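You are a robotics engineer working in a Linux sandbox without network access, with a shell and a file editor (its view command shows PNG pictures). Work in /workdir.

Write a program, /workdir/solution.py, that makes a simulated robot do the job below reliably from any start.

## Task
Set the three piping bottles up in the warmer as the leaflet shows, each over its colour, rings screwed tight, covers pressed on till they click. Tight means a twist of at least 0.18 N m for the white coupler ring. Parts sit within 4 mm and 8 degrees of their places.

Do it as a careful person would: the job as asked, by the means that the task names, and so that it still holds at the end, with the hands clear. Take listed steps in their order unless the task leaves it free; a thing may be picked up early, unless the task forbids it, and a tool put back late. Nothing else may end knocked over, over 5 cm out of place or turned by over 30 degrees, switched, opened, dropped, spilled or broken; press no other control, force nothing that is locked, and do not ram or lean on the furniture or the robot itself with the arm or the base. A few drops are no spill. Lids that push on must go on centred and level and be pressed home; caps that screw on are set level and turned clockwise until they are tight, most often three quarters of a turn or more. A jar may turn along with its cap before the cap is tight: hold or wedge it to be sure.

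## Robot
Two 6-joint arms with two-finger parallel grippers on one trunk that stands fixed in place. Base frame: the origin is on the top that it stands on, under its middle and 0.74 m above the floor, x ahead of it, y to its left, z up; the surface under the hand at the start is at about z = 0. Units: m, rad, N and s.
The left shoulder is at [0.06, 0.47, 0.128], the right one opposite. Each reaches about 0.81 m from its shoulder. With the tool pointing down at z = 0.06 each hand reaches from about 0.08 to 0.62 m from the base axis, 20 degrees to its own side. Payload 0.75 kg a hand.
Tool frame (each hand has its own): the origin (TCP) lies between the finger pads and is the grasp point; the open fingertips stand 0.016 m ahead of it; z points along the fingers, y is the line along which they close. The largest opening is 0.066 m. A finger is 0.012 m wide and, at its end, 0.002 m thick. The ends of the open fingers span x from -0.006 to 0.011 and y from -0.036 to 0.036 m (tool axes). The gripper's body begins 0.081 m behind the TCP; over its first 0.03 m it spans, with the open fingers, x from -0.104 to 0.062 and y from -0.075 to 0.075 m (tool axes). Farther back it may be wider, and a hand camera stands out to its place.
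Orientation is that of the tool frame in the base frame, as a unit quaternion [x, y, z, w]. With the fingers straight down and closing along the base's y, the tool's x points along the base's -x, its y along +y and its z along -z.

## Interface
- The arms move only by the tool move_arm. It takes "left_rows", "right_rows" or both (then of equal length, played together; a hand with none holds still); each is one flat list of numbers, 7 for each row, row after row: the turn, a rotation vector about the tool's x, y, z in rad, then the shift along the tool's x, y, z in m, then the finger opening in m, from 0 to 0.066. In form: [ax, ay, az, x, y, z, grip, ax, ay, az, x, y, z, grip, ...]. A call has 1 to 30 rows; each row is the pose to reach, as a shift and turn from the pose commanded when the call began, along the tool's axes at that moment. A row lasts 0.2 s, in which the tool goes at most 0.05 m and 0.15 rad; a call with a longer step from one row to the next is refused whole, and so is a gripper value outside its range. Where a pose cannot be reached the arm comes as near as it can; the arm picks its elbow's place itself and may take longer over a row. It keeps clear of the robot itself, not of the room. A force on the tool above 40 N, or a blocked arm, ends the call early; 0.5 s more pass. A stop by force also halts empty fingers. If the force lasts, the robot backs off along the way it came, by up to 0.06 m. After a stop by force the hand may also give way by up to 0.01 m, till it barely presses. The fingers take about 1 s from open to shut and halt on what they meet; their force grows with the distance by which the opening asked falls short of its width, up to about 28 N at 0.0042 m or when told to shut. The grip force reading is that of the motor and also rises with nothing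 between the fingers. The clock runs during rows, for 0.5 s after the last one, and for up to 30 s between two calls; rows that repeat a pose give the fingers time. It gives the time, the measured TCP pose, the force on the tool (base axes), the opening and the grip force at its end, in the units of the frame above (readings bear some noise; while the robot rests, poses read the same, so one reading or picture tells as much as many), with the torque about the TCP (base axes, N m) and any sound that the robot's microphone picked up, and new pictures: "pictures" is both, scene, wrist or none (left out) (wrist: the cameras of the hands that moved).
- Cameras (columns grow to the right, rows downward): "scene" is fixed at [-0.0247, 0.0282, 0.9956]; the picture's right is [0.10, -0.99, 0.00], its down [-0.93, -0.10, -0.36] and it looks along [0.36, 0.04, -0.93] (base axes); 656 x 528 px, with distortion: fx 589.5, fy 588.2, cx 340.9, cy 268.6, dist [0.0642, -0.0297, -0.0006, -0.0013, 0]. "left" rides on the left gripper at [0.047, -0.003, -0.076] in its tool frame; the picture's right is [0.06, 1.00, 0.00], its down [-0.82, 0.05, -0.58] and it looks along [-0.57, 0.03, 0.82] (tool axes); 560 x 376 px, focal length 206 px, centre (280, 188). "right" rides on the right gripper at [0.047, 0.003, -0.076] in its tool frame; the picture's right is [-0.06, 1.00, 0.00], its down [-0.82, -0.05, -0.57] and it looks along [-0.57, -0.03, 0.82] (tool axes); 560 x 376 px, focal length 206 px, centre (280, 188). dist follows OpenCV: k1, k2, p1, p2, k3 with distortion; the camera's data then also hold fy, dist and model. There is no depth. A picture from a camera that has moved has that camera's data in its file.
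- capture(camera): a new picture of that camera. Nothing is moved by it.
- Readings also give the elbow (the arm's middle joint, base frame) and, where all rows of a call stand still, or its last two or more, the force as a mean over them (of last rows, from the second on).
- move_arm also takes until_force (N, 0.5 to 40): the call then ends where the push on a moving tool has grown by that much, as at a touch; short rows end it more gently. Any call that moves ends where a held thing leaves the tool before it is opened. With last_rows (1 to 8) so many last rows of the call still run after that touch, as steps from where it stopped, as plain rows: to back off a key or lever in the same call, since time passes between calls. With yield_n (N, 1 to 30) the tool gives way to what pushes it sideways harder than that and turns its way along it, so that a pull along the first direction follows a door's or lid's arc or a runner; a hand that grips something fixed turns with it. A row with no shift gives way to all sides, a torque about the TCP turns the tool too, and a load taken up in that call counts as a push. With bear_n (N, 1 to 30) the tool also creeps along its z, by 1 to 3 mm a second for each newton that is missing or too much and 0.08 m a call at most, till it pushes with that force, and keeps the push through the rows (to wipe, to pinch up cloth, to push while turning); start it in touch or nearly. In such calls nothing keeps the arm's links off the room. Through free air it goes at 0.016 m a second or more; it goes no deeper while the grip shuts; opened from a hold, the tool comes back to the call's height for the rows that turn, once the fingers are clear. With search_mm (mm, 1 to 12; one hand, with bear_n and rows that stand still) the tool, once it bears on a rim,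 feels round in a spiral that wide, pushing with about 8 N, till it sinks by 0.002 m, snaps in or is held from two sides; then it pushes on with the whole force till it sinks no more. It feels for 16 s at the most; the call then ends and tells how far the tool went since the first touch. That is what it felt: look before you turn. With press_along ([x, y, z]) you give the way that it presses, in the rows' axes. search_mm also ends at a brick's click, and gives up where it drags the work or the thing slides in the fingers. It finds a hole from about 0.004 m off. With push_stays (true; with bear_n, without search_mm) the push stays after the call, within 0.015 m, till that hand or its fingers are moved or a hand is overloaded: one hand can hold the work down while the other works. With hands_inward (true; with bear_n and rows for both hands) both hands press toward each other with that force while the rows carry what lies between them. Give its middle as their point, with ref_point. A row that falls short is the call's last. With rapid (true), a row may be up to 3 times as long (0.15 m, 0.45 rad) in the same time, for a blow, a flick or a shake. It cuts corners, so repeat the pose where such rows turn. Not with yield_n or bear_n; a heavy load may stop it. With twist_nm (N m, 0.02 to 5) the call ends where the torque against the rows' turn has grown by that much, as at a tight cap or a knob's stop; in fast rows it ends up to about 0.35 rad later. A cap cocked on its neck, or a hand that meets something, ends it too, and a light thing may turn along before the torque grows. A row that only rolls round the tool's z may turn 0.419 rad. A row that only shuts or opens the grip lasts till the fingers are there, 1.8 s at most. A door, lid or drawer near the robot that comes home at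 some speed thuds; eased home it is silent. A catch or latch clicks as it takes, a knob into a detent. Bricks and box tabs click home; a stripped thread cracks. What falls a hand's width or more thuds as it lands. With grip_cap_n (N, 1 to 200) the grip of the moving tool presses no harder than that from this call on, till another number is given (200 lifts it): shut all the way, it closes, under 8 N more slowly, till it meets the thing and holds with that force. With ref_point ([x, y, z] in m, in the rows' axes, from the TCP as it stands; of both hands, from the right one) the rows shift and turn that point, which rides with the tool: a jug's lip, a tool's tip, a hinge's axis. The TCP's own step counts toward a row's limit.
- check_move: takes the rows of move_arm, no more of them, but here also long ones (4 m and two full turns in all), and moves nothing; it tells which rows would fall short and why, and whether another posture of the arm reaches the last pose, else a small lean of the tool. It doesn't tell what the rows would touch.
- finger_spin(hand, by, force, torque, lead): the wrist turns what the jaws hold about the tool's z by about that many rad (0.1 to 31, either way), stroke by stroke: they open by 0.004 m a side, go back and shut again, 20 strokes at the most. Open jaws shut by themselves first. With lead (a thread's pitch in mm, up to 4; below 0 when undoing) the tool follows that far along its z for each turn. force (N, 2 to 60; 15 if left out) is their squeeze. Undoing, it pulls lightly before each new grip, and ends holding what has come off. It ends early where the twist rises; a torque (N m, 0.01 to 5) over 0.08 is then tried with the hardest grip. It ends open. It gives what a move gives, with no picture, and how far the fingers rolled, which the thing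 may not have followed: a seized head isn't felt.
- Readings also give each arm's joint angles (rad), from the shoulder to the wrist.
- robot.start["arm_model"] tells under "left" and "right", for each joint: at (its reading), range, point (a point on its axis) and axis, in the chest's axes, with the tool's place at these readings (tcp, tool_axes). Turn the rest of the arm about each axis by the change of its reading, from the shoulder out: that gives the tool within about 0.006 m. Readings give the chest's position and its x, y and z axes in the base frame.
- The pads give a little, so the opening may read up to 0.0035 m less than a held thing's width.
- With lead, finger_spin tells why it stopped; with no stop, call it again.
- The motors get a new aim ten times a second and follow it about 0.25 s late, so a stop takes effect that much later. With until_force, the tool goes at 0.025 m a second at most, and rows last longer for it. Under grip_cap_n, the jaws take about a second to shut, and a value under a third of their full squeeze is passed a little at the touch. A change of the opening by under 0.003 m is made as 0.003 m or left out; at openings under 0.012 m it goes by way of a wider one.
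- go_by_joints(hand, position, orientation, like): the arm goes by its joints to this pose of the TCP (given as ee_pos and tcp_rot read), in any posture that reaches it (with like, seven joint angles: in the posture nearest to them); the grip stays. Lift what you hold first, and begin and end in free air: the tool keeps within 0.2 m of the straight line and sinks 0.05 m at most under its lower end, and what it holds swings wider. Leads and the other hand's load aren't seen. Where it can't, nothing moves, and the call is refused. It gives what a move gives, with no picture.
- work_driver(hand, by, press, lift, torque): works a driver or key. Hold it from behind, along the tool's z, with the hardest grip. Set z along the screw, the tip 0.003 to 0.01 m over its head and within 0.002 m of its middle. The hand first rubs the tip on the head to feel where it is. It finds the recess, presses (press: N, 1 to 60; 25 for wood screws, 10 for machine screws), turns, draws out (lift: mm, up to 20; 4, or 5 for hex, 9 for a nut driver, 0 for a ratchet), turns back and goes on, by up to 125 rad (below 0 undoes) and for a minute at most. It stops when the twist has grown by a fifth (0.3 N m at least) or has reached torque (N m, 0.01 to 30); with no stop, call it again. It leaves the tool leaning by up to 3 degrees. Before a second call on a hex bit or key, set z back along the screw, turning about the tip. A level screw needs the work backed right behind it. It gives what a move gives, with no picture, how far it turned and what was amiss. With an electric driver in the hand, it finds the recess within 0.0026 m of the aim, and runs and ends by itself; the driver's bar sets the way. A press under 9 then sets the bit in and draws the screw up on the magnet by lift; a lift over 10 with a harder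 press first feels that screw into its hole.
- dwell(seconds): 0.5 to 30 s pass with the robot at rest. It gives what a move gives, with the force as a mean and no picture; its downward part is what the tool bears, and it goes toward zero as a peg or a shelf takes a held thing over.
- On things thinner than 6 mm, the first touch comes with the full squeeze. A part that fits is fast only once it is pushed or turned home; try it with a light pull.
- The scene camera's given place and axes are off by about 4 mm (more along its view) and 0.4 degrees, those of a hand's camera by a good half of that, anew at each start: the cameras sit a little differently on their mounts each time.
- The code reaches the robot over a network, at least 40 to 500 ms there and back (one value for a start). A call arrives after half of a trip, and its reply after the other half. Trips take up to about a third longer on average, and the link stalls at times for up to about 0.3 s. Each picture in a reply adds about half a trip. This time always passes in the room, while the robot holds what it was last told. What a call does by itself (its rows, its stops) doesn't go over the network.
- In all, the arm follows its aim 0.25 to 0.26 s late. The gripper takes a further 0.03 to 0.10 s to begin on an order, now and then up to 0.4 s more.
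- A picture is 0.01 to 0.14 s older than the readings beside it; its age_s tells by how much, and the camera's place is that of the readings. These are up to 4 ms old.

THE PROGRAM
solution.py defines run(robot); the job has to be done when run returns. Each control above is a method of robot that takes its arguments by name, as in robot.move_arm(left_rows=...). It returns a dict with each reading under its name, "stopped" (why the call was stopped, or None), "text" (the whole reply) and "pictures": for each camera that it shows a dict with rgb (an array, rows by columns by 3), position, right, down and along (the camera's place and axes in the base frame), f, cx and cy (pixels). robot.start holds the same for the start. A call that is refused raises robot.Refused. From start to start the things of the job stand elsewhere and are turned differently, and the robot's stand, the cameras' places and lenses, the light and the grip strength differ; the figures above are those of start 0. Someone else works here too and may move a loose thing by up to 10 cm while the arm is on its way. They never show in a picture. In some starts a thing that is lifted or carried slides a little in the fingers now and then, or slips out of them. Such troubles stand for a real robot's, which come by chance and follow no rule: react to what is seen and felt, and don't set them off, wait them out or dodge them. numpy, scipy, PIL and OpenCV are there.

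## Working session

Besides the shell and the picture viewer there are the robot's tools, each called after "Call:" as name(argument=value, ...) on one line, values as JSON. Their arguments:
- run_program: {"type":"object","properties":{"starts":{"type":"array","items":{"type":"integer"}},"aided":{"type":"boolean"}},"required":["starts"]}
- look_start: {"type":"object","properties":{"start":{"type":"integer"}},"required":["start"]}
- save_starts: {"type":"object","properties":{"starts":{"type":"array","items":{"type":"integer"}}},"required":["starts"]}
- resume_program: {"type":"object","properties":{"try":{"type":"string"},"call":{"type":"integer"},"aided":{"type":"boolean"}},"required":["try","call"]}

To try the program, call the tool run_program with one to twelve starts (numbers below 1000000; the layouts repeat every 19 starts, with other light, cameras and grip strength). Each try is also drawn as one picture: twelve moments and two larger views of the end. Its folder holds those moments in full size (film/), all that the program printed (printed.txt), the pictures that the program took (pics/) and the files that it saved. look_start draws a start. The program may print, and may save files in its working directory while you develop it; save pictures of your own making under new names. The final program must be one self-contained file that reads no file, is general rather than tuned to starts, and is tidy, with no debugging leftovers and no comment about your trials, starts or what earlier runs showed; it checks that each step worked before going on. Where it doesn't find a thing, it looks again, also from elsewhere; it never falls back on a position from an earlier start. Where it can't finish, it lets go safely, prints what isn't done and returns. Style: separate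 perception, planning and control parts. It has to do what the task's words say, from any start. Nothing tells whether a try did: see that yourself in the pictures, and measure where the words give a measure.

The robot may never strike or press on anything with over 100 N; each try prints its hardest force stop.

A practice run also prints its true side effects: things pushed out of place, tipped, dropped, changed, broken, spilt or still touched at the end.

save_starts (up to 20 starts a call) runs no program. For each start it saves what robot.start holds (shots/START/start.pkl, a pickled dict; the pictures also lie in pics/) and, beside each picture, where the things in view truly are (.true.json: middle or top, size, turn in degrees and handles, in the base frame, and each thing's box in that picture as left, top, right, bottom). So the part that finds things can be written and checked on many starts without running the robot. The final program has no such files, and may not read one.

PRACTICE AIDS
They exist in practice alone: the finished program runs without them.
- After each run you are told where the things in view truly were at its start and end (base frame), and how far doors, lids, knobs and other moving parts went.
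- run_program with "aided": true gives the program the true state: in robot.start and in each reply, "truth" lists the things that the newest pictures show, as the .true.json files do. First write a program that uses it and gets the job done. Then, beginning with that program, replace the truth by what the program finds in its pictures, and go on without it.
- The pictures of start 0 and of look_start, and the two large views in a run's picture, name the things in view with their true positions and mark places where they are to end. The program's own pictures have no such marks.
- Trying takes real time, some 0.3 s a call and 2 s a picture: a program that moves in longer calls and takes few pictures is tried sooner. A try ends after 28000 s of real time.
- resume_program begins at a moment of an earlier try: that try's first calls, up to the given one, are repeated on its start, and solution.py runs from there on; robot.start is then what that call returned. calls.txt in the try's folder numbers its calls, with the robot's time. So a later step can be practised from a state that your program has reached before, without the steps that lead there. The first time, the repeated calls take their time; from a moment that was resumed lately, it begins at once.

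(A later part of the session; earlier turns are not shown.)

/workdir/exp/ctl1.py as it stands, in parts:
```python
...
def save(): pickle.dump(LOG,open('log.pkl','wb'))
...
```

Call:
run_program(starts=[2008,2009,2010,2011,2012,2013,2014,2015])

```text
start 2008: the program ran to its end; ended at 861 s after 391 calls; force stops 0; side effects: none; picture: runs/034_start2008/film.png
truly, at the start (base frame, m): melt warmer middle [0.309, 0.014, 0.023], turned -78.0 degrees; orange piping bottle middle [0.276, 0.198, 0.046], turned 163.0 degrees; steel piping tip middle [0.076, -0.192, 0.021], turned -118.0 degrees; green piping bottle middle [0.168, 0.252, 0.046], turned -100.0 degrees; steel piping tip middle [0.519, -0.245, 0.021], turned -29.0 degrees; purple piping bottle middle [0.386, 0.208, 0.046], turned -134.0 degrees; steel piping tip middle [0.224, -0.242, 0.021], turned -148.0 degrees; white coupler ring middle [0.215, -0.434, 0.008], turned 112.0 degrees; black tip cover middle [0.402, -0.111, 0.01], turned 80.0 degrees; white coupler ring middle [0.201, 0.061, 0.008], turned -152.0 degrees; black tip cover middle [0.304, -0.273, 0.01], turned -93.0 degrees; white coupler ring middle [0.528, -0.4, 0.008], turned 55.0 degrees; black tip cover middle [0.181, -0.119, 0.01], turned -130.0 degrees; nozzle block middle [0.41, -0.26, 0.007], turned -90.0 degrees; leaflet middle [0.654, 0.071, 0.133], turned -94.0 degrees
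truly, at the end (base frame, m): melt warmer middle [0.309, 0.014, 0.023], turned -78.0 degrees; orange piping bottle middle [0.294, 0.088, 0.06], turned 100.0 degrees; green piping bottle middle [0.309, 0.015, 0.06], turned -80.0 degrees; steel piping tip middle [0.294, 0.088, 0.119], turned 15.0 degrees; purple piping bottle middle [0.324, -0.059, 0.06], turned -172.0 degrees; white coupler ring middle [0.324, -0.059, 0.102], turned 69.0 degrees; black tip cover middle [0.294, 0.088, 0.132], turned -175.0 degrees; white coupler ring middle [0.294, 0.088, 0.102], turned -59.0 degrees; black tip cover middle [0.324, -0.059, 0.132], turned -28.0 degrees; white coupler ring middle [0.309, 0.015, 0.102], turned 86.0 degrees; black tip cover middle [0.309, 0.014, 0.132], turned -85.0 degrees
Setback: the cover was lost from sight
All three bottles are set up.

start 2009: the program ran to its end; ended at 888 s after 392 calls; force stops 0; side effects: none; picture: runs/034_start2009/film.png
truly, at the start (base frame, m): melt warmer middle [0.222, 0.01, 0.023], turned 16.0 degrees; orange piping bottle middle [0.303, 0.163, 0.046], turned 151.0 degrees; steel piping tip middle [0.069, -0.3, 0.021], turned -15.0 degrees; green piping bottle middle [0.271, 0.299, 0.046], turned -132.0 degrees; steel piping tip middle [0.284, -0.289, 0.021], turned 66.0 degrees; purple piping bottle middle [0.301, -0.154, 0.046], turned -42.0 degrees; steel piping tip middle [0.191, -0.102, 0.021], turned 106.0 degrees; white coupler ring middle [0.392, 0.145, 0.008], turned -135.0 degrees; black tip cover middle [0.258, -0.222, 0.01], turned -34.0 degrees; white coupler ring middle [0.427, -0.13, 0.008], turned -60.0 degrees; black tip cover middle [0.199, -0.404, 0.01], turned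 -110.0 degrees; white coupler ring middle [0.165, -0.186, 0.008], turned 12.0 degrees; black tip cover middle [0.221, -0.159, 0.01], turned 107.0 degrees; nozzle block middle [0.41, -0.26, 0.007], turned -90.0 degrees; leaflet middle [0.654, -0.049, 0.133], turned -96.0 degrees
truly, at the end (base frame, m): melt warmer middle [0.222, 0.011, 0.023], turned 16.0 degrees; orange piping bottle middle [0.15, -0.009, 0.06], turned -166.0 degrees; steel piping tip middle [0.15, -0.009, 0.119], turned -61.0 degrees; green piping bottle middle [0.222, 0.011, 0.06], turned -168.0 degrees; steel piping tip middle [0.222, 0.011, 0.119], turned 92.0 degrees; purple piping bottle middle [0.294, 0.031, 0.06], turned -77.0 degrees; steel piping tip middle [0.294, 0.03, 0.119], turned 74.0 degrees; white coupler ring middle [0.294, 0.031, 0.102], turned -163.0 degrees; black tip cover middle [0.15, -0.009, 0.132], turned -63.0 degrees; white coupler ring middle [0.222, 0.011, 0.102], turned -59.0 degrees; black tip cover middle [0.222, 0.011, 0.132], turned -45.0 degrees; white coupler ring middle [0.15, -0.009, 0.102], turned -2.0 degrees; black tip cover middle [0.294, 0.03, 0.132], turned 18.0 degrees
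All three bottles are set up.

start 2010: the program ran to its end; ended at 893 s after 418 calls; force stops 0; side effects: none; picture: runs/034_start2010/film.png
truly, at the start (base frame, m): melt warmer middle [0.361, 0.02, 0.023], turned -7.0 degrees; orange piping bottle middle [0.266, 0.257, 0.046], turned 31.0 degrees; steel piping tip middle [0.258, -0.253, 0.021], turned -25.0 degrees; green piping bottle middle [0.401, 0.131, 0.046], turned 65.0 degrees; steel piping tip middle [0.505, -0.189, 0.021], turned -145.0 degrees; purple piping bottle middle [0.198, 0.114, 0.046], turned -99.0 degrees; steel piping tip middle [0.115, -0.015, 0.021], turned 37.0 degrees; white coupler ring middle [0.503, -0.105, 0.008], turned 41.0 degrees; black tip cover middle [0.273, -0.341, 0.01], turned 60.0 degrees; white coupler ring middle [0.421, -0.088, 0.008], turned 164.0 degrees; black tip cover middle [0.179, 0.003, 0.01], turned 75.0 degrees; white coupler ring middle [0.257, -0.141, 0.008], turned 82.0 degrees; black tip cover middle [0.31, -0.148, 0.01], turned -16.0 degrees; nozzle block middle [0.41, -0.26, 0.007], turned -90.0 degrees; leaflet middle [0.65, 0.057, 0.133], turned -88.0 degrees
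truly, at the end (base frame, m): melt warmer middle [0.362, 0.02, 0.023], turned -7.0 degrees; orange piping bottle middle [0.287, 0.029, 0.06], turned -9.0 degrees; green piping bottle middle [0.362, 0.02, 0.06], turned 81.0 degrees; steel piping tip middle [0.437, 0.01, 0.119], turned -114.0 degrees; purple piping bottle middle [0.437, 0.01, 0.06], turned -8.0 degrees; steel piping tip middle [0.362, 0.019, 0.119], turned 155.0 degrees; white coupler ring middle [0.437, 0.01, 0.102], turned 14.0 degrees; black tip cover middle [0.437, 0.01, 0.132], turned -73.0 degrees; white coupler ring middle [0.362, 0.02, 0.102], turned 91.0 degrees; black tip cover middle [0.362, 0.019, 0.132], turned -40.0 degrees; white coupler ring middle [0.287, 0.029, 0.102], turned 101.0 degrees; black tip cover middle [0.287, 0.029, 0.132], turned -176.0 degrees
All three bottles are set up.

start 2011: the program ran to its end; ended at 959 s after 410 calls; force stops 0; side effects: none; picture: runs/034_start2011/film.png
truly, at the start (base frame, m): melt warmer middle [0.402, 0.008, 0.023], turned 1.0 degrees; orange piping bottle middle [0.218, 0.226, 0.046], turned -108.0 degrees; steel piping tip middle [0.354, -0.344, 0.021], turned -175.0 degrees; green piping bottle middle [0.334, 0.348, 0.046], turned 155.0 degrees; steel piping tip middle [0.438, 0.177, 0.021], turned 105.0 degrees; purple piping bottle middle [0.335, 0.204, 0.046], turned -170.0 degrees; steel piping tip middle [0.35, -0.123, 0.021], turned -164.0 degrees; white coupler ring middle [0.273, 0.101, 0.008], turned -104.0 degrees; black tip cover middle [0.357, 0.085, 0.01], turned 115.0 degrees; white coupler ring middle [0.197, -0.359, 0.008], turned -83.0 degrees; black tip cover middle [0.291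, -0.252, 0.01], turned -106.0 degrees; white coupler ring middle [0.189, 0.018, 0.008], turned -159.0 degrees; black tip cover middle [0.21, -0.127, 0.01], turned 2.0 degrees; nozzle block middle [0.41, -0.16, 0.007], turned -90.0 degrees; leaflet middle [0.659, 0.016, 0.133], turned -87.0 degrees
truly, at the end (base frame, m): melt warmer middle [0.402, 0.008, 0.023], turned 1.0 degrees; orange piping bottle middle [0.327, 0.007, 0.06], turned -180.0 degrees; green piping bottle middle [0.403, 0.008, 0.06], turned 179.0 degrees; steel piping tip middle [0.478, 0.01, 0.119], turned 104.0 degrees; purple piping bottle middle [0.478, 0.009, 0.06], turned -89.0 degrees; white coupler ring middle [0.478, 0.009, 0.102], turned -85.0 degrees; black tip cover middle [0.478, 0.01, 0.132], turned 110.0 degrees; white coupler ring middle [0.403, 0.008, 0.102], turned 55.0 degrees; black tip cover middle [0.327, 0.006, 0.132], turned 167.0 degrees; white coupler ring middle [0.327, 0.007, 0.102], turned -159.0 degrees; black tip cover middle [0.403, 0.008, 0.132], turned -60.0 degrees
All three bottles are set up.

start 2012: the program ran to its end; ended at 1037 s after 454 calls; force stops 0; side effects: none; picture: runs/034_start2012/film.png
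truly, at the start (base frame, m): melt warmer middle [0.316, 0.193, 0.023], turned 169.0 degrees; orange piping bottle middle [0.178, 0.364, 0.046], turned -24.0 degrees; steel piping tip middle [0.356, -0.051, 0.021], turned -116.0 degrees; green piping bottle middle [0.305, 0.007, 0.046], turned 74.0 degrees; steel piping tip middle [0.14, -0.026, 0.021], turned -141.0 degrees; purple piping bottle middle [0.249, 0.336, 0.046], turned -33.0 degrees; steel piping tip middle [0.233, -0.274, 0.021], turned 99.0 degrees; white coupler ring middle [0.434, -0.023, 0.008], turned -88.0 degrees; black tip cover middle [0.138, -0.294, 0.01], turned -175.0 degrees; white coupler ring middle [0.191, -0.197, 0.008], turned 155.0 degrees; black tip cover middle [0.205, -0.349, 0.01], turned 34.0 degrees; white coupler ring middle [0.339, -0.136, 0.008], turned 173.0 degrees; black tip cover middle [0.281, -0.381, 0.01], turned 111.0 degrees; nozzle block middle [0.41, -0.26, 0.007], turned -90.0 degrees; leaflet middle [0.669, 0.1, 0.133], turned -77.0 degrees
truly, at the end (base frame, m): melt warmer middle [0.316, 0.193, 0.023], turned 169.0 degrees; orange piping bottle middle [0.39, 0.179, 0.06], turned -13.0 degrees; steel piping tip middle [0.316, 0.193, 0.119], turned -131.0 degrees; green piping bottle middle [0.316, 0.193, 0.06], turned 167.0 degrees; steel piping tip middle [0.39, 0.179, 0.119], turned -113.0 degrees; purple piping bottle middle [0.243, 0.207, 0.06], turned -12.0 degrees; white coupler ring middle [0.39, 0.179, 0.102], turned -87.0 degrees; black tip cover middle [0.39, 0.179, 0.132], turned -120.0 degrees; white coupler ring middle [0.243, 0.207, 0.102], turned 158.0 degrees; black tip cover middle [0.243, 0.207, 0.132], turned -113.0 degrees; white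 coupler ring middle [0.316, 0.193, 0.102], turned 113.0 degrees; black tip cover middle [0.316, 0.193, 0.132], turned -90.0 degrees
Setback: the left arm was stopped: stopped in row 7 (left hand): the held thing left the tool; the commanded pose is now the measured one
Setback: a tip was not found
All three bottles are set up.

start 2013: the program ran to its end; ended at 930 s after 387 calls; force stops 0; side effects: none; picture: runs/034_start2013/film.png
truly, at the start (base frame, m): melt warmer middle [0.325, 0.047, 0.023], turned -86.0 degrees; orange piping bottle middle [0.203, -0.018, 0.046], turned -144.0 degrees; steel piping tip middle [0.425, -0.06, 0.021], turned 16.0 degrees; green piping bottle middle [0.265, 0.294, 0.046], turned -35.0 degrees; steel piping tip middle [0.204, -0.287, 0.021], turned 119.0 degrees; purple piping bottle middle [0.304, 0.389, 0.046], turned 107.0 degrees; steel piping tip middle [0.091, -0.281, 0.021], turned -130.0 degrees; white coupler ring middle [0.173, 0.047, 0.008], turned 84.0 degrees; black tip cover middle [0.444, -0.414, 0.01], turned 24.0 degrees; white coupler ring middle [0.475, 0.046, 0.008], turned -133.0 degrees; black tip cover middle [0.219, -0.124, 0.01], turned 72.0 degrees; white coupler ring middle [0.477, -0.342, 0.008], turned -155.0 degrees; black tip cover middle [0.262, -0.311, 0.01], turned -75.0 degrees; nozzle block middle [0.41, -0.26, 0.007], turned -90.0 degrees; leaflet middle [0.671, 0.016, 0.133], turned -89.0 degrees
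truly, at the end (base frame, m): melt warmer middle [0.325, 0.047, 0.023], turned -86.0 degrees; orange piping bottle middle [0.32, 0.122, 0.06], turned -179.0 degrees; green piping bottle middle [0.325, 0.046, 0.06], turned -87.0 degrees; purple piping bottle middle [0.331, -0.028, 0.06], turned 3.0 degrees; steel piping tip middle [0.325, 0.046, 0.119], turned -11.0 degrees; white coupler ring middle [0.32, 0.122, 0.102], turned 86.0 degrees; black tip cover middle [0.32, 0.122, 0.132], turned -162.0 degrees; white coupler ring middle [0.325, 0.046, 0.102], turned -147.0 degrees; black tip cover middle [0.325, 0.046, 0.132], turned 175.0 degrees; white coupler ring middle [0.331, -0.028, 0.102], turned -138.0 degrees; black tip cover middle [0.331, -0.028, 0.132], turned -59.0 degrees
All three bottles are set up.

start 2014: the program ran to its end; ended at 926 s after 372 calls; force stops 0; side effects: none; picture: runs/034_start2014/film.png
truly, at the start (base frame, m): melt warmer middle [0.434, 0.107, 0.023], turned -104.0 degrees; orange piping bottle middle [0.215, 0.224, 0.046], turned -149.0 degrees; steel piping tip middle [0.234, 0.095, 0.021], turned 19.0 degrees; green piping bottle middle [0.316, 0.331, 0.046], turned -113.0 degrees; steel piping tip middle [0.332, 0.15, 0.021], turned 105.0 degrees; purple piping bottle middle [0.421, 0.425, 0.046], turned 165.0 degrees; steel piping tip middle [0.439, -0.136, 0.021], turned 95.0 degrees; white coupler ring middle [0.314, 0.018, 0.008], turned -108.0 degrees; black tip cover middle [0.142, 0.153, 0.01], turned -17.0 degrees; white coupler ring middle [0.388, -0.27, 0.008], turned 155.0 degrees; black tip cover middle [0.268, -0.194, 0.01], turned -66.0 degrees; white coupler ring middle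 [0.128, -0.001, 0.008], turned -109.0 degrees; black tip cover middle [0.083, -0.109, 0.01], turned -78.0 degrees; nozzle block middle [0.36, -0.11, 0.007], turned -90.0 degrees; leaflet middle [0.637, 0.181, 0.133], turned -95.0 degrees
truly, at the end (base frame, m): melt warmer middle [0.434, 0.107, 0.023], turned -104.0 degrees; orange piping bottle middle [0.452, 0.179, 0.06], turned -106.0 degrees; steel piping tip middle [0.452, 0.179, 0.119], turned 47.0 degrees; green piping bottle middle [0.434, 0.107, 0.06], turned 164.0 degrees; steel piping tip middle [0.435, 0.106, 0.119], turned 106.0 degrees; purple piping bottle middle [0.416, 0.033, 0.06], turned 76.0 degrees; steel piping tip middle [0.416, 0.033, 0.119], turned 110.0 degrees; white coupler ring middle [0.434, 0.107, 0.102], turned 119.0 degrees; black tip cover middle [0.452, 0.179, 0.132], turned 121.0 degrees; white coupler ring middle [0.416, 0.033, 0.102], turned 160.0 degrees; black tip cover middle [0.435, 0.106, 0.132], turned -104.0 degrees; white coupler ring middle [0.452, 0.179, 0.102], turned -123.0 degrees; black tip cover middle [0.416, 0.033, 0.132], turned -175.0 degrees
All three bottles are set up.

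start 2015: the program ran to its end; ended at 947 s after 430 calls; force stops 0; side effects: none; picture: runs/034_start2015/film.png
truly, at the start (base frame, m): melt warmer middle [0.339, 0.139, 0.023], turned -137.0 degrees; orange piping bottle middle [0.287, 0.364, 0.046], turned 109.0 degrees; steel piping tip middle [0.328, -0.078, 0.021], turned 69.0 degrees; green piping bottle middle [0.527, 0.315, 0.046], turned 63.0 degrees; steel piping tip middle [0.184, 0.03, 0.021], turned 151.0 degrees; purple piping bottle middle [0.135, 0.161, 0.046], turned 125.0 degrees; steel piping tip middle [0.478, -0.235, 0.021], turned 107.0 degrees; white coupler ring middle [0.242, -0.043, 0.008], turned -56.0 degrees; black tip cover middle [0.147, -0.064, 0.01], turned -48.0 degrees; white coupler ring middle [0.282, -0.179, 0.008], turned 64.0 degrees; black tip cover middle [0.467, -0.157, 0.01], turned 162.0 degrees; white coupler ring middle [0.408, -0.344, 0.008], turned 168.0 degrees; black tip cover middle [0.275, -0.25, 0.01], turned -142.0 degrees; nozzle block middle [0.41, -0.16, 0.007], turned -90.0 degrees; leaflet middle [0.626, -0.006, 0.133], turned -93.0 degrees
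truly, at the end (base frame, m): melt warmer middle [0.34, 0.139, 0.023], turned -137.0 degrees; orange piping bottle middle [0.394, 0.19, 0.06], turned 40.0 degrees; steel piping tip middle [0.34, 0.139, 0.119], turned 81.0 degrees; green piping bottle middle [0.34, 0.139, 0.06], turned -140.0 degrees; steel piping tip middle [0.394, 0.19, 0.119], turned 162.0 degrees; purple piping bottle middle [0.285, 0.087, 0.06], turned 131.0 degrees; steel piping tip middle [0.284, 0.088, 0.119], turned 163.0 degrees; white coupler ring middle [0.394, 0.19, 0.102], turned -41.0 degrees; black tip cover middle [0.34, 0.139, 0.132], turned -135.0 degrees; white coupler ring middle [0.34, 0.139, 0.102], turned 80.0 degrees; black tip cover middle [0.284, 0.088, 0.132], turned -166.0 degrees; white coupler ring middle [0.285, 0.087, 0.102], turned -163.0 degrees; black tip cover middle [0.394, 0.19, 0.132], turned 61.0 degrees
All three bottles are set up.
```

View /workdir/runs/034_start2012/film.png

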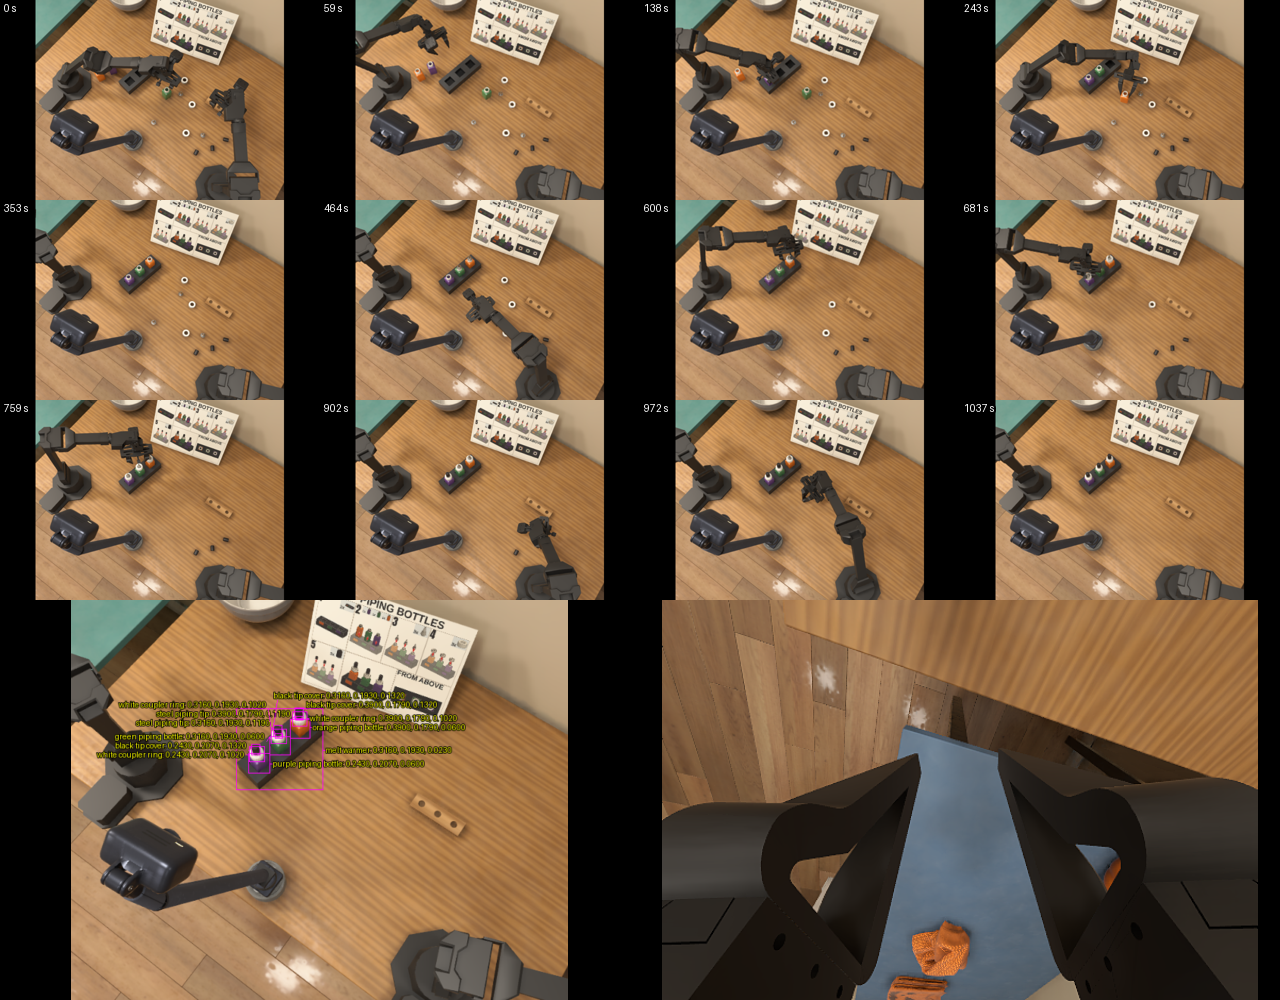

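View /workdir/runs/034_start2008/film.png

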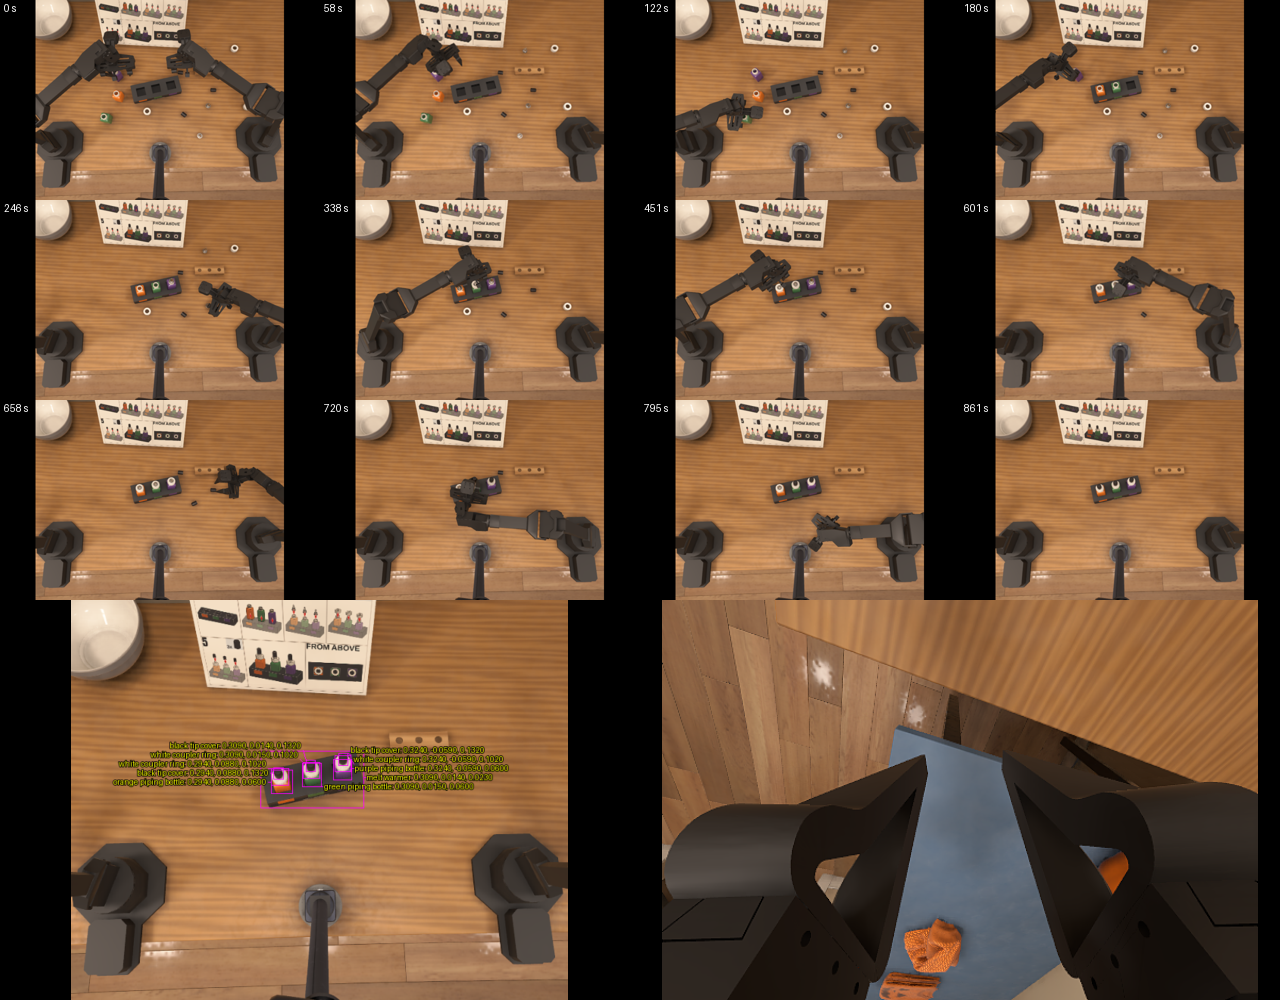

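```bash
cd /workdir && md5sum solution.py && ls runs/034_start2012 && ls runs/034_start2012/pics | wc -l && ls runs/034_start2012/film && grep -v "move_arm$" runs/034_start2012/calls.txt | awk '{print $4}' | sort | uniq -c; grep -n -i "twist\|TIGHT" solution.py
```

```text
0357e1a4ded37025d368045d53989184  solution.py
calls.txt
film
film.png
pics
printed.txt
solution.py
564
00_0s.png
01_59s.png
02_138s.png
03_243s.png
04_353s.png
05_464s.png
06_600s.png
07_681s.png
08_759s.png
09_902s.png
10_972s.png
11_1037s.png
      5 capture
5:by the hand cameras, and checks each step by sight, opening, twist or sound.
149:    def twists(self, q, point):
770:def free_twists(axes, pivot, point):
835:        jacobian[:, self.MOUNTS[side]] = -free_twists(tool.R, tool(self.mount(side).p), point)
837:            jacobian[:, self.OFFSETS[side]] = -self.arms[side].twists(q, point)
868:            shift = free_twists(np.eye(3), tool.p, camera)
1374:SCANT, TIGHT, ROOMY = 0.005, 0.010, 0.030
1422:    return 2.5 * max(0, 1 - (clear - TIGHT) / (ROOMY - TIGHT)) ** 2
1425:def best_stance(arm, tools, gap, things, least=TIGHT):
1583:            if clear[first] < TIGHT or arm.solve((ring.pose @ tools[first]).shifted(Z * 0.04)) is None:
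1588:                if clear[here] < TIGHT or np.abs(postures[here] - postures[last]).max() > 0.45:
1904:TIGHT_TWIST, SCREW_GRIP, PRESS_LIMIT, TOUCH = 0.32, 22, 32.0, 16.0
2027:        if room(hand.arm, q, hand.opening, self.workplace.without(part)) < TIGHT - 0.004:
2211:    def holds_tight(self, hand, ring):
2212:        """Turns on in small steps and tells whether the twist builds up."""
2217:            if hand.torque[2] > TIGHT_TWIST:
2222:        """Turns a ring, stroke by stroke, till it is tight."""
2247:                            np.linspace(0, stroke.span, int(stroke.span / 0.1) + 1)[1:], touching=True, twist_nm=0.25)
2249:            tight = bool(resisted) and self.holds_tight(hand, ring)
2252:            height = RING_HOME if tight else max(RING_HOME, ring.pose.p[2] - THREAD_PITCH * turned / (2 * np.pi))
2255:            if tight:
```

```bash
cd /workdir && sed -n 2205,2262p solution.py; sed -n 60,150p runs/034_start2012/calls.txt | tr '\n' ';' ; echo; ls runs/034_start2012/pics | grep png | sed -n 1,140p | tr '\n' ' '
```

```text
    def turn_about(self, hand, start, axis, angles, lead=True, **options):
        """Takes the hand from a pose clockwise about an upright axis, sinking with the thread."""
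        poses = [start.turned(-Z * angle, axis).shifted(-Z * THREAD_PITCH * lead * angle / (2 * np.pi))
                 for angle in angles]
        hand.follow(hand.through(poses), **options)

    def holds_tight(self, hand, ring):
        """Turns on in small steps and tells whether the twist builds up."""
        start = hand.pose
        for angle in np.arange(0.04, 0.4, 0.04):
            self.turn_about(hand, start, ring.pose.p, [angle, angle], touching=True)
            hand.check()
            if hand.torque[2] > TIGHT_TWIST:
                return True
        return False

    def screw(self, slot):
        """Turns a ring, stroke by stroke, till it is tight."""
        ring = self.workplace.stacks[slot][-1]
        stroke = plan_stroke(self.arms, ring, self.workplace.without(*self.workplace.stacks[slot]))
        if stroke is None:
            raise Setback("no hand can turn the ring")
        hand, opening = self.hands[stroke.side], GRIPS["ring"].opening
        hand.opening = opening
        above = next(q for q in (hand.arm.solve((ring.pose @ stroke.grasp).shifted(Z * height))
                                 for height in (STAND_OFF, 0.04)) if q is not None)
        self.approach(hand, above)
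        self.take_bearings(hand, slot, 0.012)
        hand.glide((ring.pose @ stroke.grasp).shifted(Z * 0.02), look="wrist")
        for _ in range(int(20 / stroke.span) + 2):
            for _ in range(3):
                self.take_bearings(hand, slot)
                miss = (ring.pose @ stroke.grasp).p - hand.pose.p
                if length(miss) < 0.0025:
                    break
                hand.glide(ring.pose @ stroke.grasp, look="wrist")
            hand.grip(0.0, SCREW_GRIP)
            if abs(hand.gap - GRIPS["ring"].width) > 0.004:
                hand.grip(opening)
                break
            start = hand.pose
            self.turn_about(hand, start.shifted(-Z * 0.001), ring.pose.p,
                            np.linspace(0, stroke.span, int(stroke.span / 0.1) + 1)[1:], touching=True, twist_nm=0.25)
            resisted = hand.reply["stopped"] or hand.torque[2] > 0.25
            tight = bool(resisted) and self.holds_tight(hand, ring)
            turned = -rotation_vector(hand.pose.R @ start.R.T)[2] % (2 * np.pi)
            turned = turned if turned < 4 else 0.0
            height = RING_HOME if tight else max(RING_HOME, ring.pose.p[2] - THREAD_PITCH * turned / (2 * np.pi))
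            ring.pose = ring.pose.shifted(Z * (height - ring.pose.p[2]))
            hand.grip(opening)
            if tight:
                ring.state = FAST
                break
            back = [*np.linspace(turned, 0, int(turned / 0.2) + 2)[1:], 0]
            self.turn_about(hand, ring.pose @ stroke.grasp, ring.pose.p, back, lead=False, look="wrist", rapid=True)
            hand.check()
        if not self.withdraw(hand, slot) and ring.state != FAST:
            ring.state = DOUBTFUL
60 176.5 s move_arm;61 178.9 s move_arm;62 180.7 s move_arm;63 181.7 s move_arm;64 183.4 s move_arm;65 185.0 s move_arm;66 187.9 s move_arm;67 188.9 s move_arm;68 189.7 s move_arm;69 190.5 s move_arm;70 191.6 s move_arm;71 193.4 s move_arm;72 195.6 s move_arm;73 199.1 s move_arm;74 203.2 s move_arm;75 205.3 s move_arm;76 208.9 s move_arm;77 209.0 s capture;78 214.4 s move_arm;79 216.9 s move_arm;80 219.5 s move_arm;81 229.5 s move_arm;82 231.6 s move_arm;83 233.3 s move_arm;84 234.3 s move_arm;85 236.2 s move_arm;86 237.8 s move_arm;87 242.6 s move_arm;88 245.6 s move_arm;89 247.5 s move_arm;90 248.3 s move_arm;91 249.5 s move_arm;92 251.2 s move_arm;93 255.3 s move_arm;94 257.7 s move_arm;95 259.5 s move_arm;96 260.5 s move_arm;97 262.3 s move_arm;98 264.1 s move_arm;99 267.7 s move_arm;100 269.8 s move_arm;101 271.8 s move_arm;102 274.1 s move_arm;103 276.9 s move_arm;104 278.1 s move_arm;105 279.4 s move_arm;106 280.6 s move_arm;107 282.2 s move_arm;108 284.1 s move_arm;109 286.2 s move_arm;110 287.9 s move_arm;111 291.8 s move_arm;112 294.9 s move_arm;113 297.0 s move_arm;114 298.7 s move_arm;115 302.6 s move_arm;116 302.7 s capture;117 307.1 s move_arm;118 309.7 s move_arm;119 312.8 s move_arm;120 316.9 s move_arm;121 319.2 s move_arm;122 322.8 s move_arm;123 327.6 s move_arm;124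 330.7 s move_arm;125 333.3 s move_arm;126 336.2 s move_arm;127 339.1 s move_arm;128 341.2 s move_arm;129 344.1 s move_arm;130 347.6 s move_arm;131 349.7 s move_arm;132 352.6 s move_arm;133 352.7 s capture;134 357.1 s move_arm;135 359.5 s move_arm;136 362.6 s move_arm;137 369.2 s move_arm;138 373.9 s move_arm;139 376.4 s move_arm;140 380.1 s move_arm;141 387.7 s move_arm;142 393.4 s move_arm;143 395.0 s move_arm;144 396.8 s move_arm;145 397.7 s move_arm;146 398.9 s move_arm;147 400.6 s move_arm;148 404.0 s move_arm;149 406.2 s move_arm;150 408.1 s move_arm;
000_left.png 000_right.png 000_scene.png 002_left.png 004_right.png 007_left.png 008_left.png 009_left.png 012_right.png 014_right.png 015_right.png 018_scene.png 019_left.png 021_left.png 022_left.png 023_left.png 025_left.png 026_left.png 029_right.png 031_right.png 032_right.png 033_right.png 035_right.png 036_right.png 039_scene.png 040_left.png 040_scene.png 041_left.png 042_left.png 046_left.png 047_left.png 047_scene.png 048_left.png 049_left.png 050_left.png 051_left.png 055_left.png 057_left.png 057_scene.png 058_left.png 059_left.png 062_left.png 064_left.png 064_scene.png 065_left.png 066_left.png 067_left.png 068_left.png 072_left.png 074_left.png 074_scene.png 075_left.png 076_left.png 079_left.png 080_left.png 080_scene.png 085_left.png 086_left.png 089_right.png 090_right.png 092_scene.png 093_left.png 094_left.png 095_left.png 096_left.png 096_scene.png 097_left.png 098_left.png 101_left.png 102_left.png 102_scene.png 108_left.png 108_scene.png 109_left.png 110_left.png 113_left.png 114_left.png 114_scene.png 115_left.png 116_left.png 117_left.png 118_left.png 121_left.png 124_left.png 125_left.png 126_left.png 128_right.png 129_right.png 130_right.png 133_scene.png 134_left.png 135_left.png 136_left.png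 137_left.png 138_left.png 140_left.png 141_left.png 142_left.png 143_left.png 146_left.png 147_left.png 149_right.png 150_right.png 152_scene.png 153_left.png 154_left.png 155_left.png 157_right.png 159_right.png 160_right.png 162_left.png 162_scene.png 163_left.png 164_left.png 167_left.png 168_left.png 168_scene.png 169_left.png 170_left.png 171_left.png 172_left.png 175_left.png 177_left.png 177_scene.png 178_left.png 178_scene.png 179_left.png 180_left.png 183_left.png 184_left.png 184_scene.png 185_left.png 186_left.png 187_left.png 188_left.png 191_left.png 194_right.png 194_scene.png 195_right.png 196_right.png 
```

```bash
cd /workdir && python - <<'E'
from PIL import Image, ImageDraw
import glob,os
d='runs/034_start2012/pics/'
fs=sorted(f for f in glob.glob(d+'*_scene.png'))
fs=[f for f in fs if 57<=int(os.path.basename(f)[:3])<=194][:16]
W=Image.new('RGB',(4*400,4*322))
for i,f in enumerate(fs):
    im=Image.open(f).convert('RGB').resize((400,322)); ImageDraw.Draw(im).text((4,4),os.path.basename(f),fill='yellow')
    W.paste(im,((i%4)*400,(i//4)*322))
W.save('/tmp/s2012.png')
E
```

```text
(no output)
```

View /tmp/s2012.png

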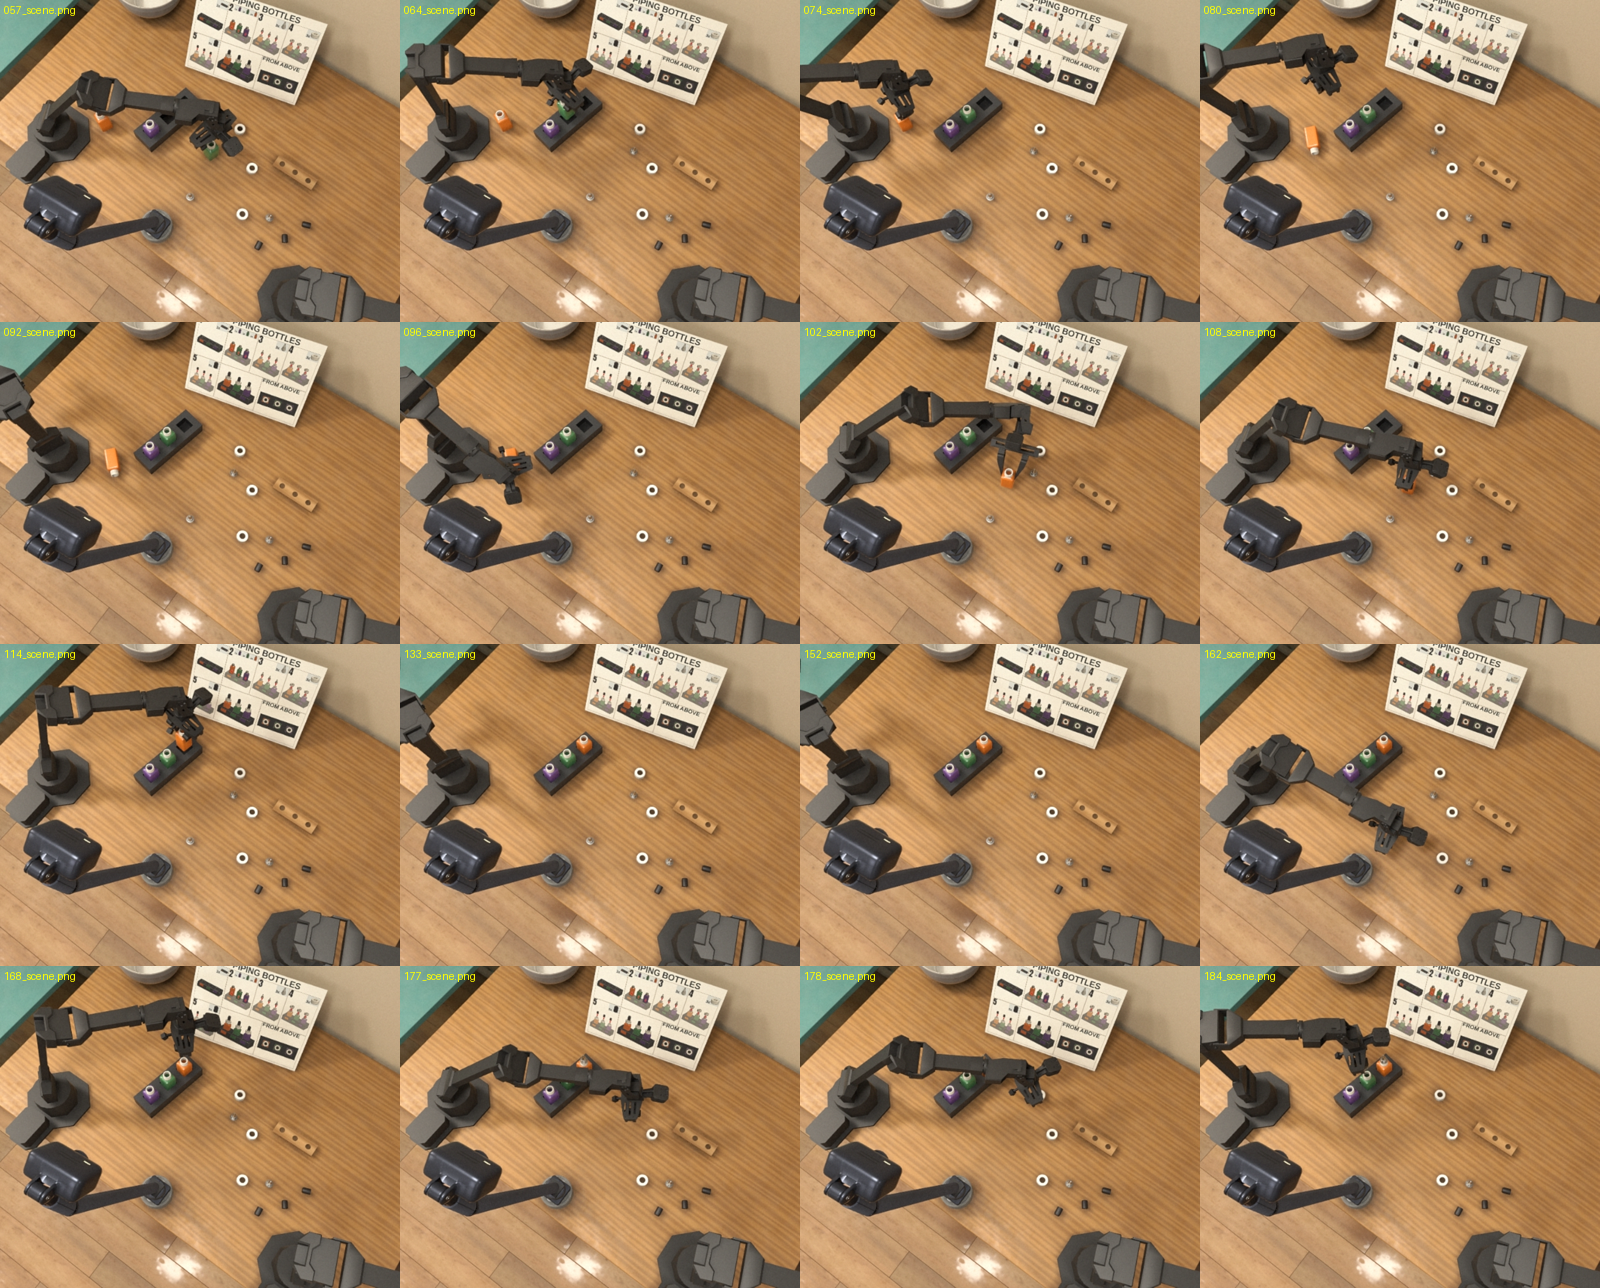

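Call:
run_program(starts=[2016,2017,2018])

```text
start 2016: the program ran to its end; ended at 884 s after 422 calls; force stops 0; side effects: none; picture: runs/035_start2016/film.png
truly, at the start (base frame, m): melt warmer middle [0.234, 0.254, 0.023], turned 97.0 degrees; orange piping bottle middle [0.449, 0.151, 0.046], turned -159.0 degrees; steel piping tip middle [0.194, -0.422, 0.021], turned -116.0 degrees; green piping bottle middle [0.344, 0.16, 0.046], turned -164.0 degrees; steel piping tip middle [0.217, 0.063, 0.021], turned 43.0 degrees; purple piping bottle middle [0.075, 0.176, 0.046], turned 111.0 degrees; steel piping tip middle [0.201, -0.08, 0.021], turned -113.0 degrees; white coupler ring middle [0.492, -0.258, 0.008], turned -41.0 degrees; black tip cover middle [0.309, -0.002, 0.01], turned 58.0 degrees; white coupler ring middle [0.215, -0.245, 0.008], turned -100.0 degrees; black tip cover middle [0.206, -0.359, 0.01], turned -46.0 degrees; white coupler ring middle [0.111, -0.078, 0.008], turned -97.0 degrees; black tip cover middle [0.142, 0.012, 0.01], turned -42.0 degrees; nozzle block middle [0.36, -0.21, 0.007], turned -90.0 degrees; leaflet middle [0.625, 0.135, 0.133], turned -83.0 degrees
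truly, at the end (base frame, m): melt warmer middle [0.234, 0.254, 0.023], turned 97.0 degrees; orange piping bottle middle [0.244, 0.179, 0.06], turned -173.0 degrees; steel piping tip middle [0.244, 0.18, 0.119], turned -57.0 degrees; green piping bottle middle [0.235, 0.253, 0.06], turned -173.0 degrees; steel piping tip middle [0.234, 0.254, 0.119], turned 72.0 degrees; purple piping bottle middle [0.226, 0.328, 0.06], turned 94.0 degrees; steel piping tip middle [0.225, 0.328, 0.119], turned -66.0 degrees; white coupler ring middle [0.244, 0.179, 0.102], turned -115.0 degrees; black tip cover middle [0.225, 0.328, 0.132], turned 4.0 degrees; white coupler ring middle [0.235, 0.253, 0.102], turned -128.0 degrees; black tip cover middle [0.244, 0.18, 0.132], turned -117.0 degrees; white coupler ring middle [0.226, 0.328, 0.102], turned -95.0 degrees; black tip cover middle [0.234, 0.254, 0.132], turned 13.0 degrees
All three bottles are set up.

start 2017: the program ran to its end; ended at 830 s after 385 calls; force stops 0; side effects: none; picture: runs/035_start2017/film.png
truly, at the start (base frame, m): melt warmer middle [0.262, 0.115, 0.023], turned 162.0 degrees; orange piping bottle middle [0.358, 0.26, 0.046], turned 154.0 degrees; steel piping tip middle [0.288, -0.315, 0.021], turned -35.0 degrees; green piping bottle middle [0.342, -0.04, 0.046], turned -38.0 degrees; steel piping tip middle [0.516, -0.148, 0.021], turned -45.0 degrees; purple piping bottle middle [0.485, 0.087, 0.046], turned 91.0 degrees; steel piping tip middle [0.403, -0.081, 0.021], turned -6.0 degrees; white coupler ring middle [0.296, -0.246, 0.008], turned -116.0 degrees; black tip cover middle [0.222, -0.152, 0.01], turned -112.0 degrees; white coupler ring middle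 [0.219, -0.055, 0.008], turned -157.0 degrees; black tip cover middle [0.443, -0.01, 0.01], turned 172.0 degrees; white coupler ring middle [0.076, -0.079, 0.008], turned 68.0 degrees; black tip cover middle [0.32, -0.177, 0.01], turned 32.0 degrees; nozzle block middle [0.41, -0.21, 0.007], turned -90.0 degrees; leaflet middle [0.646, 0.14, 0.133], turned -98.0 degrees
truly, at the end (base frame, m): melt warmer middle [0.262, 0.115, 0.023], turned 162.0 degrees; orange piping bottle middle [0.333, 0.093, 0.06], turned 159.0 degrees; steel piping tip middle [0.19, 0.138, 0.119], turned -65.0 degrees; green piping bottle middle [0.263, 0.115, 0.06], turned -18.0 degrees; steel piping tip middle [0.333, 0.093, 0.119], turned -6.0 degrees; purple piping bottle middle [0.191, 0.138, 0.06], turned 72.0 degrees; steel piping tip middle [0.263, 0.115, 0.119], turned -7.0 degrees; white coupler ring middle [0.263, 0.115, 0.102], turned -69.0 degrees; black tip cover middle [0.333, 0.093, 0.132], turned -60.0 degrees; white coupler ring middle [0.333, 0.093, 0.102], turned -156.0 degrees; black tip cover middle [0.263, 0.115, 0.132], turned -78.0 degrees; white coupler ring middle [0.191, 0.138, 0.102], turned -48.0 degrees; black tip cover middle [0.19, 0.138, 0.132], turned -120.0 degrees
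All three bottles are set up.

start 2018: the program ran to its end; ended at 809 s after 357 calls; force stops 0; side effects: none; picture: runs/035_start2018/film.png
truly, at the start (base frame, m): melt warmer middle [0.253, 0.228, 0.023], turned 178.0 degrees; orange piping bottle middle [0.506, 0.353, 0.046], turned -11.0 degrees; steel piping tip middle [0.235, 0.065, 0.021], turned -152.0 degrees; green piping bottle middle [0.263, 0.369, 0.046], turned 117.0 degrees; steel piping tip middle [0.31, 0.081, 0.021], turned 82.0 degrees; purple piping bottle middle [0.27, -0.016, 0.046], turned 44.0 degrees; steel piping tip middle [0.228, -0.145, 0.021], turned -150.0 degrees; white coupler ring middle [0.47, 0.112, 0.008], turned -61.0 degrees; black tip cover middle [0.47, -0.176, 0.01], turned -7.0 degrees; white coupler ring middle [0.37, -0.026, 0.008], turned 117.0 degrees; black tip cover middle [0.163, -0.276, 0.01], turned 100.0 degrees; white coupler ring middle [0.089, -0.04, 0.008], turned 17.0 degrees; black tip cover middle [0.173, 0.018, 0.01], turned 16.0 degrees; nozzle block middle [0.36, -0.16, 0.007], turned -90.0 degrees; leaflet middle [0.653, 0.176, 0.133], turned -90.0 degrees; stoneware mixing bowl middle [0.63, 0.65, 0.063], turned -90.0 degrees
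truly, at the end (base frame, m): melt warmer middle [0.253, 0.228, 0.023], turned 178.0 degrees; orange piping bottle middle [0.328, 0.225, 0.06], turned 85.0 degrees; steel piping tip middle [0.327, 0.225, 0.119], turned -137.0 degrees; green piping bottle middle [0.253, 0.228, 0.06], turned 175.0 degrees; steel piping tip middle [0.253, 0.228, 0.119], turned 96.0 degrees; purple piping bottle middle [0.179, 0.232, 0.06], turned -3.0 degrees; steel piping tip middle [0.179, 0.232, 0.119], turned -136.0 degrees; white coupler ring middle [0.253, 0.228, 0.102], turned -43.0 degrees; black tip cover middle [0.253, 0.228, 0.132], turned -81.0 degrees; white coupler ring middle [0.179, 0.232, 0.102], turned 104.0 degrees; black tip cover middle [0.179, 0.232, 0.132], turned -103.0 degrees; white coupler ring middle [0.328, 0.225, 0.102], turned 3.0 degrees; black tip cover middle [0.327, 0.225, 0.132], turned -105.0 degrees
All three bottles are set up.
```

```bash
cd /workdir && md5sum solution.py && grep -n "#" solution.py | grep -v "# ---" | cut -c1-150; sed -n '/^def run/,$p' solution.py
```

```text
0357e1a4ded37025d368045d53989184  solution.py
18:# Geometry
177:# Shapes of the things and of the fingers
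179:# What a colour does across an edge, going outward: lightness, blueness, greenness.
480:# The tilts from the vertical, in degrees, at which a part can come to rest; the usual one is the first.
536:# Perception: pictures, and fitting a shape's outline to their edges
760:# Perception: calibrating the arms and their cameras on the fingers and the warmer
896:# Perception: measuring a thing that is about where it is expected
948:# Perception: searching the table for things
954:# A material is a band in each of the three tones, counted from the wood's: out, in, in, out.
1205:# Perception: what is known of the workplace
1210:# The arms keep out of the table's far corners, where kitchenware stands that the cameras hardly see.
1351:# Planning: clearance, grasps and routes
1748:# Control: one hand
1896:# Control: taking, setting down, screwing and pressing
1898:# The heights over its seat at which a part is lined up while it is clear, those by which it then
1899:# goes in, and how far over one of these it may seem to stop without having met a rim.
2290:# The job
def run(robot):
    job = Job(robot)
    job.work()
    job.finish()
```

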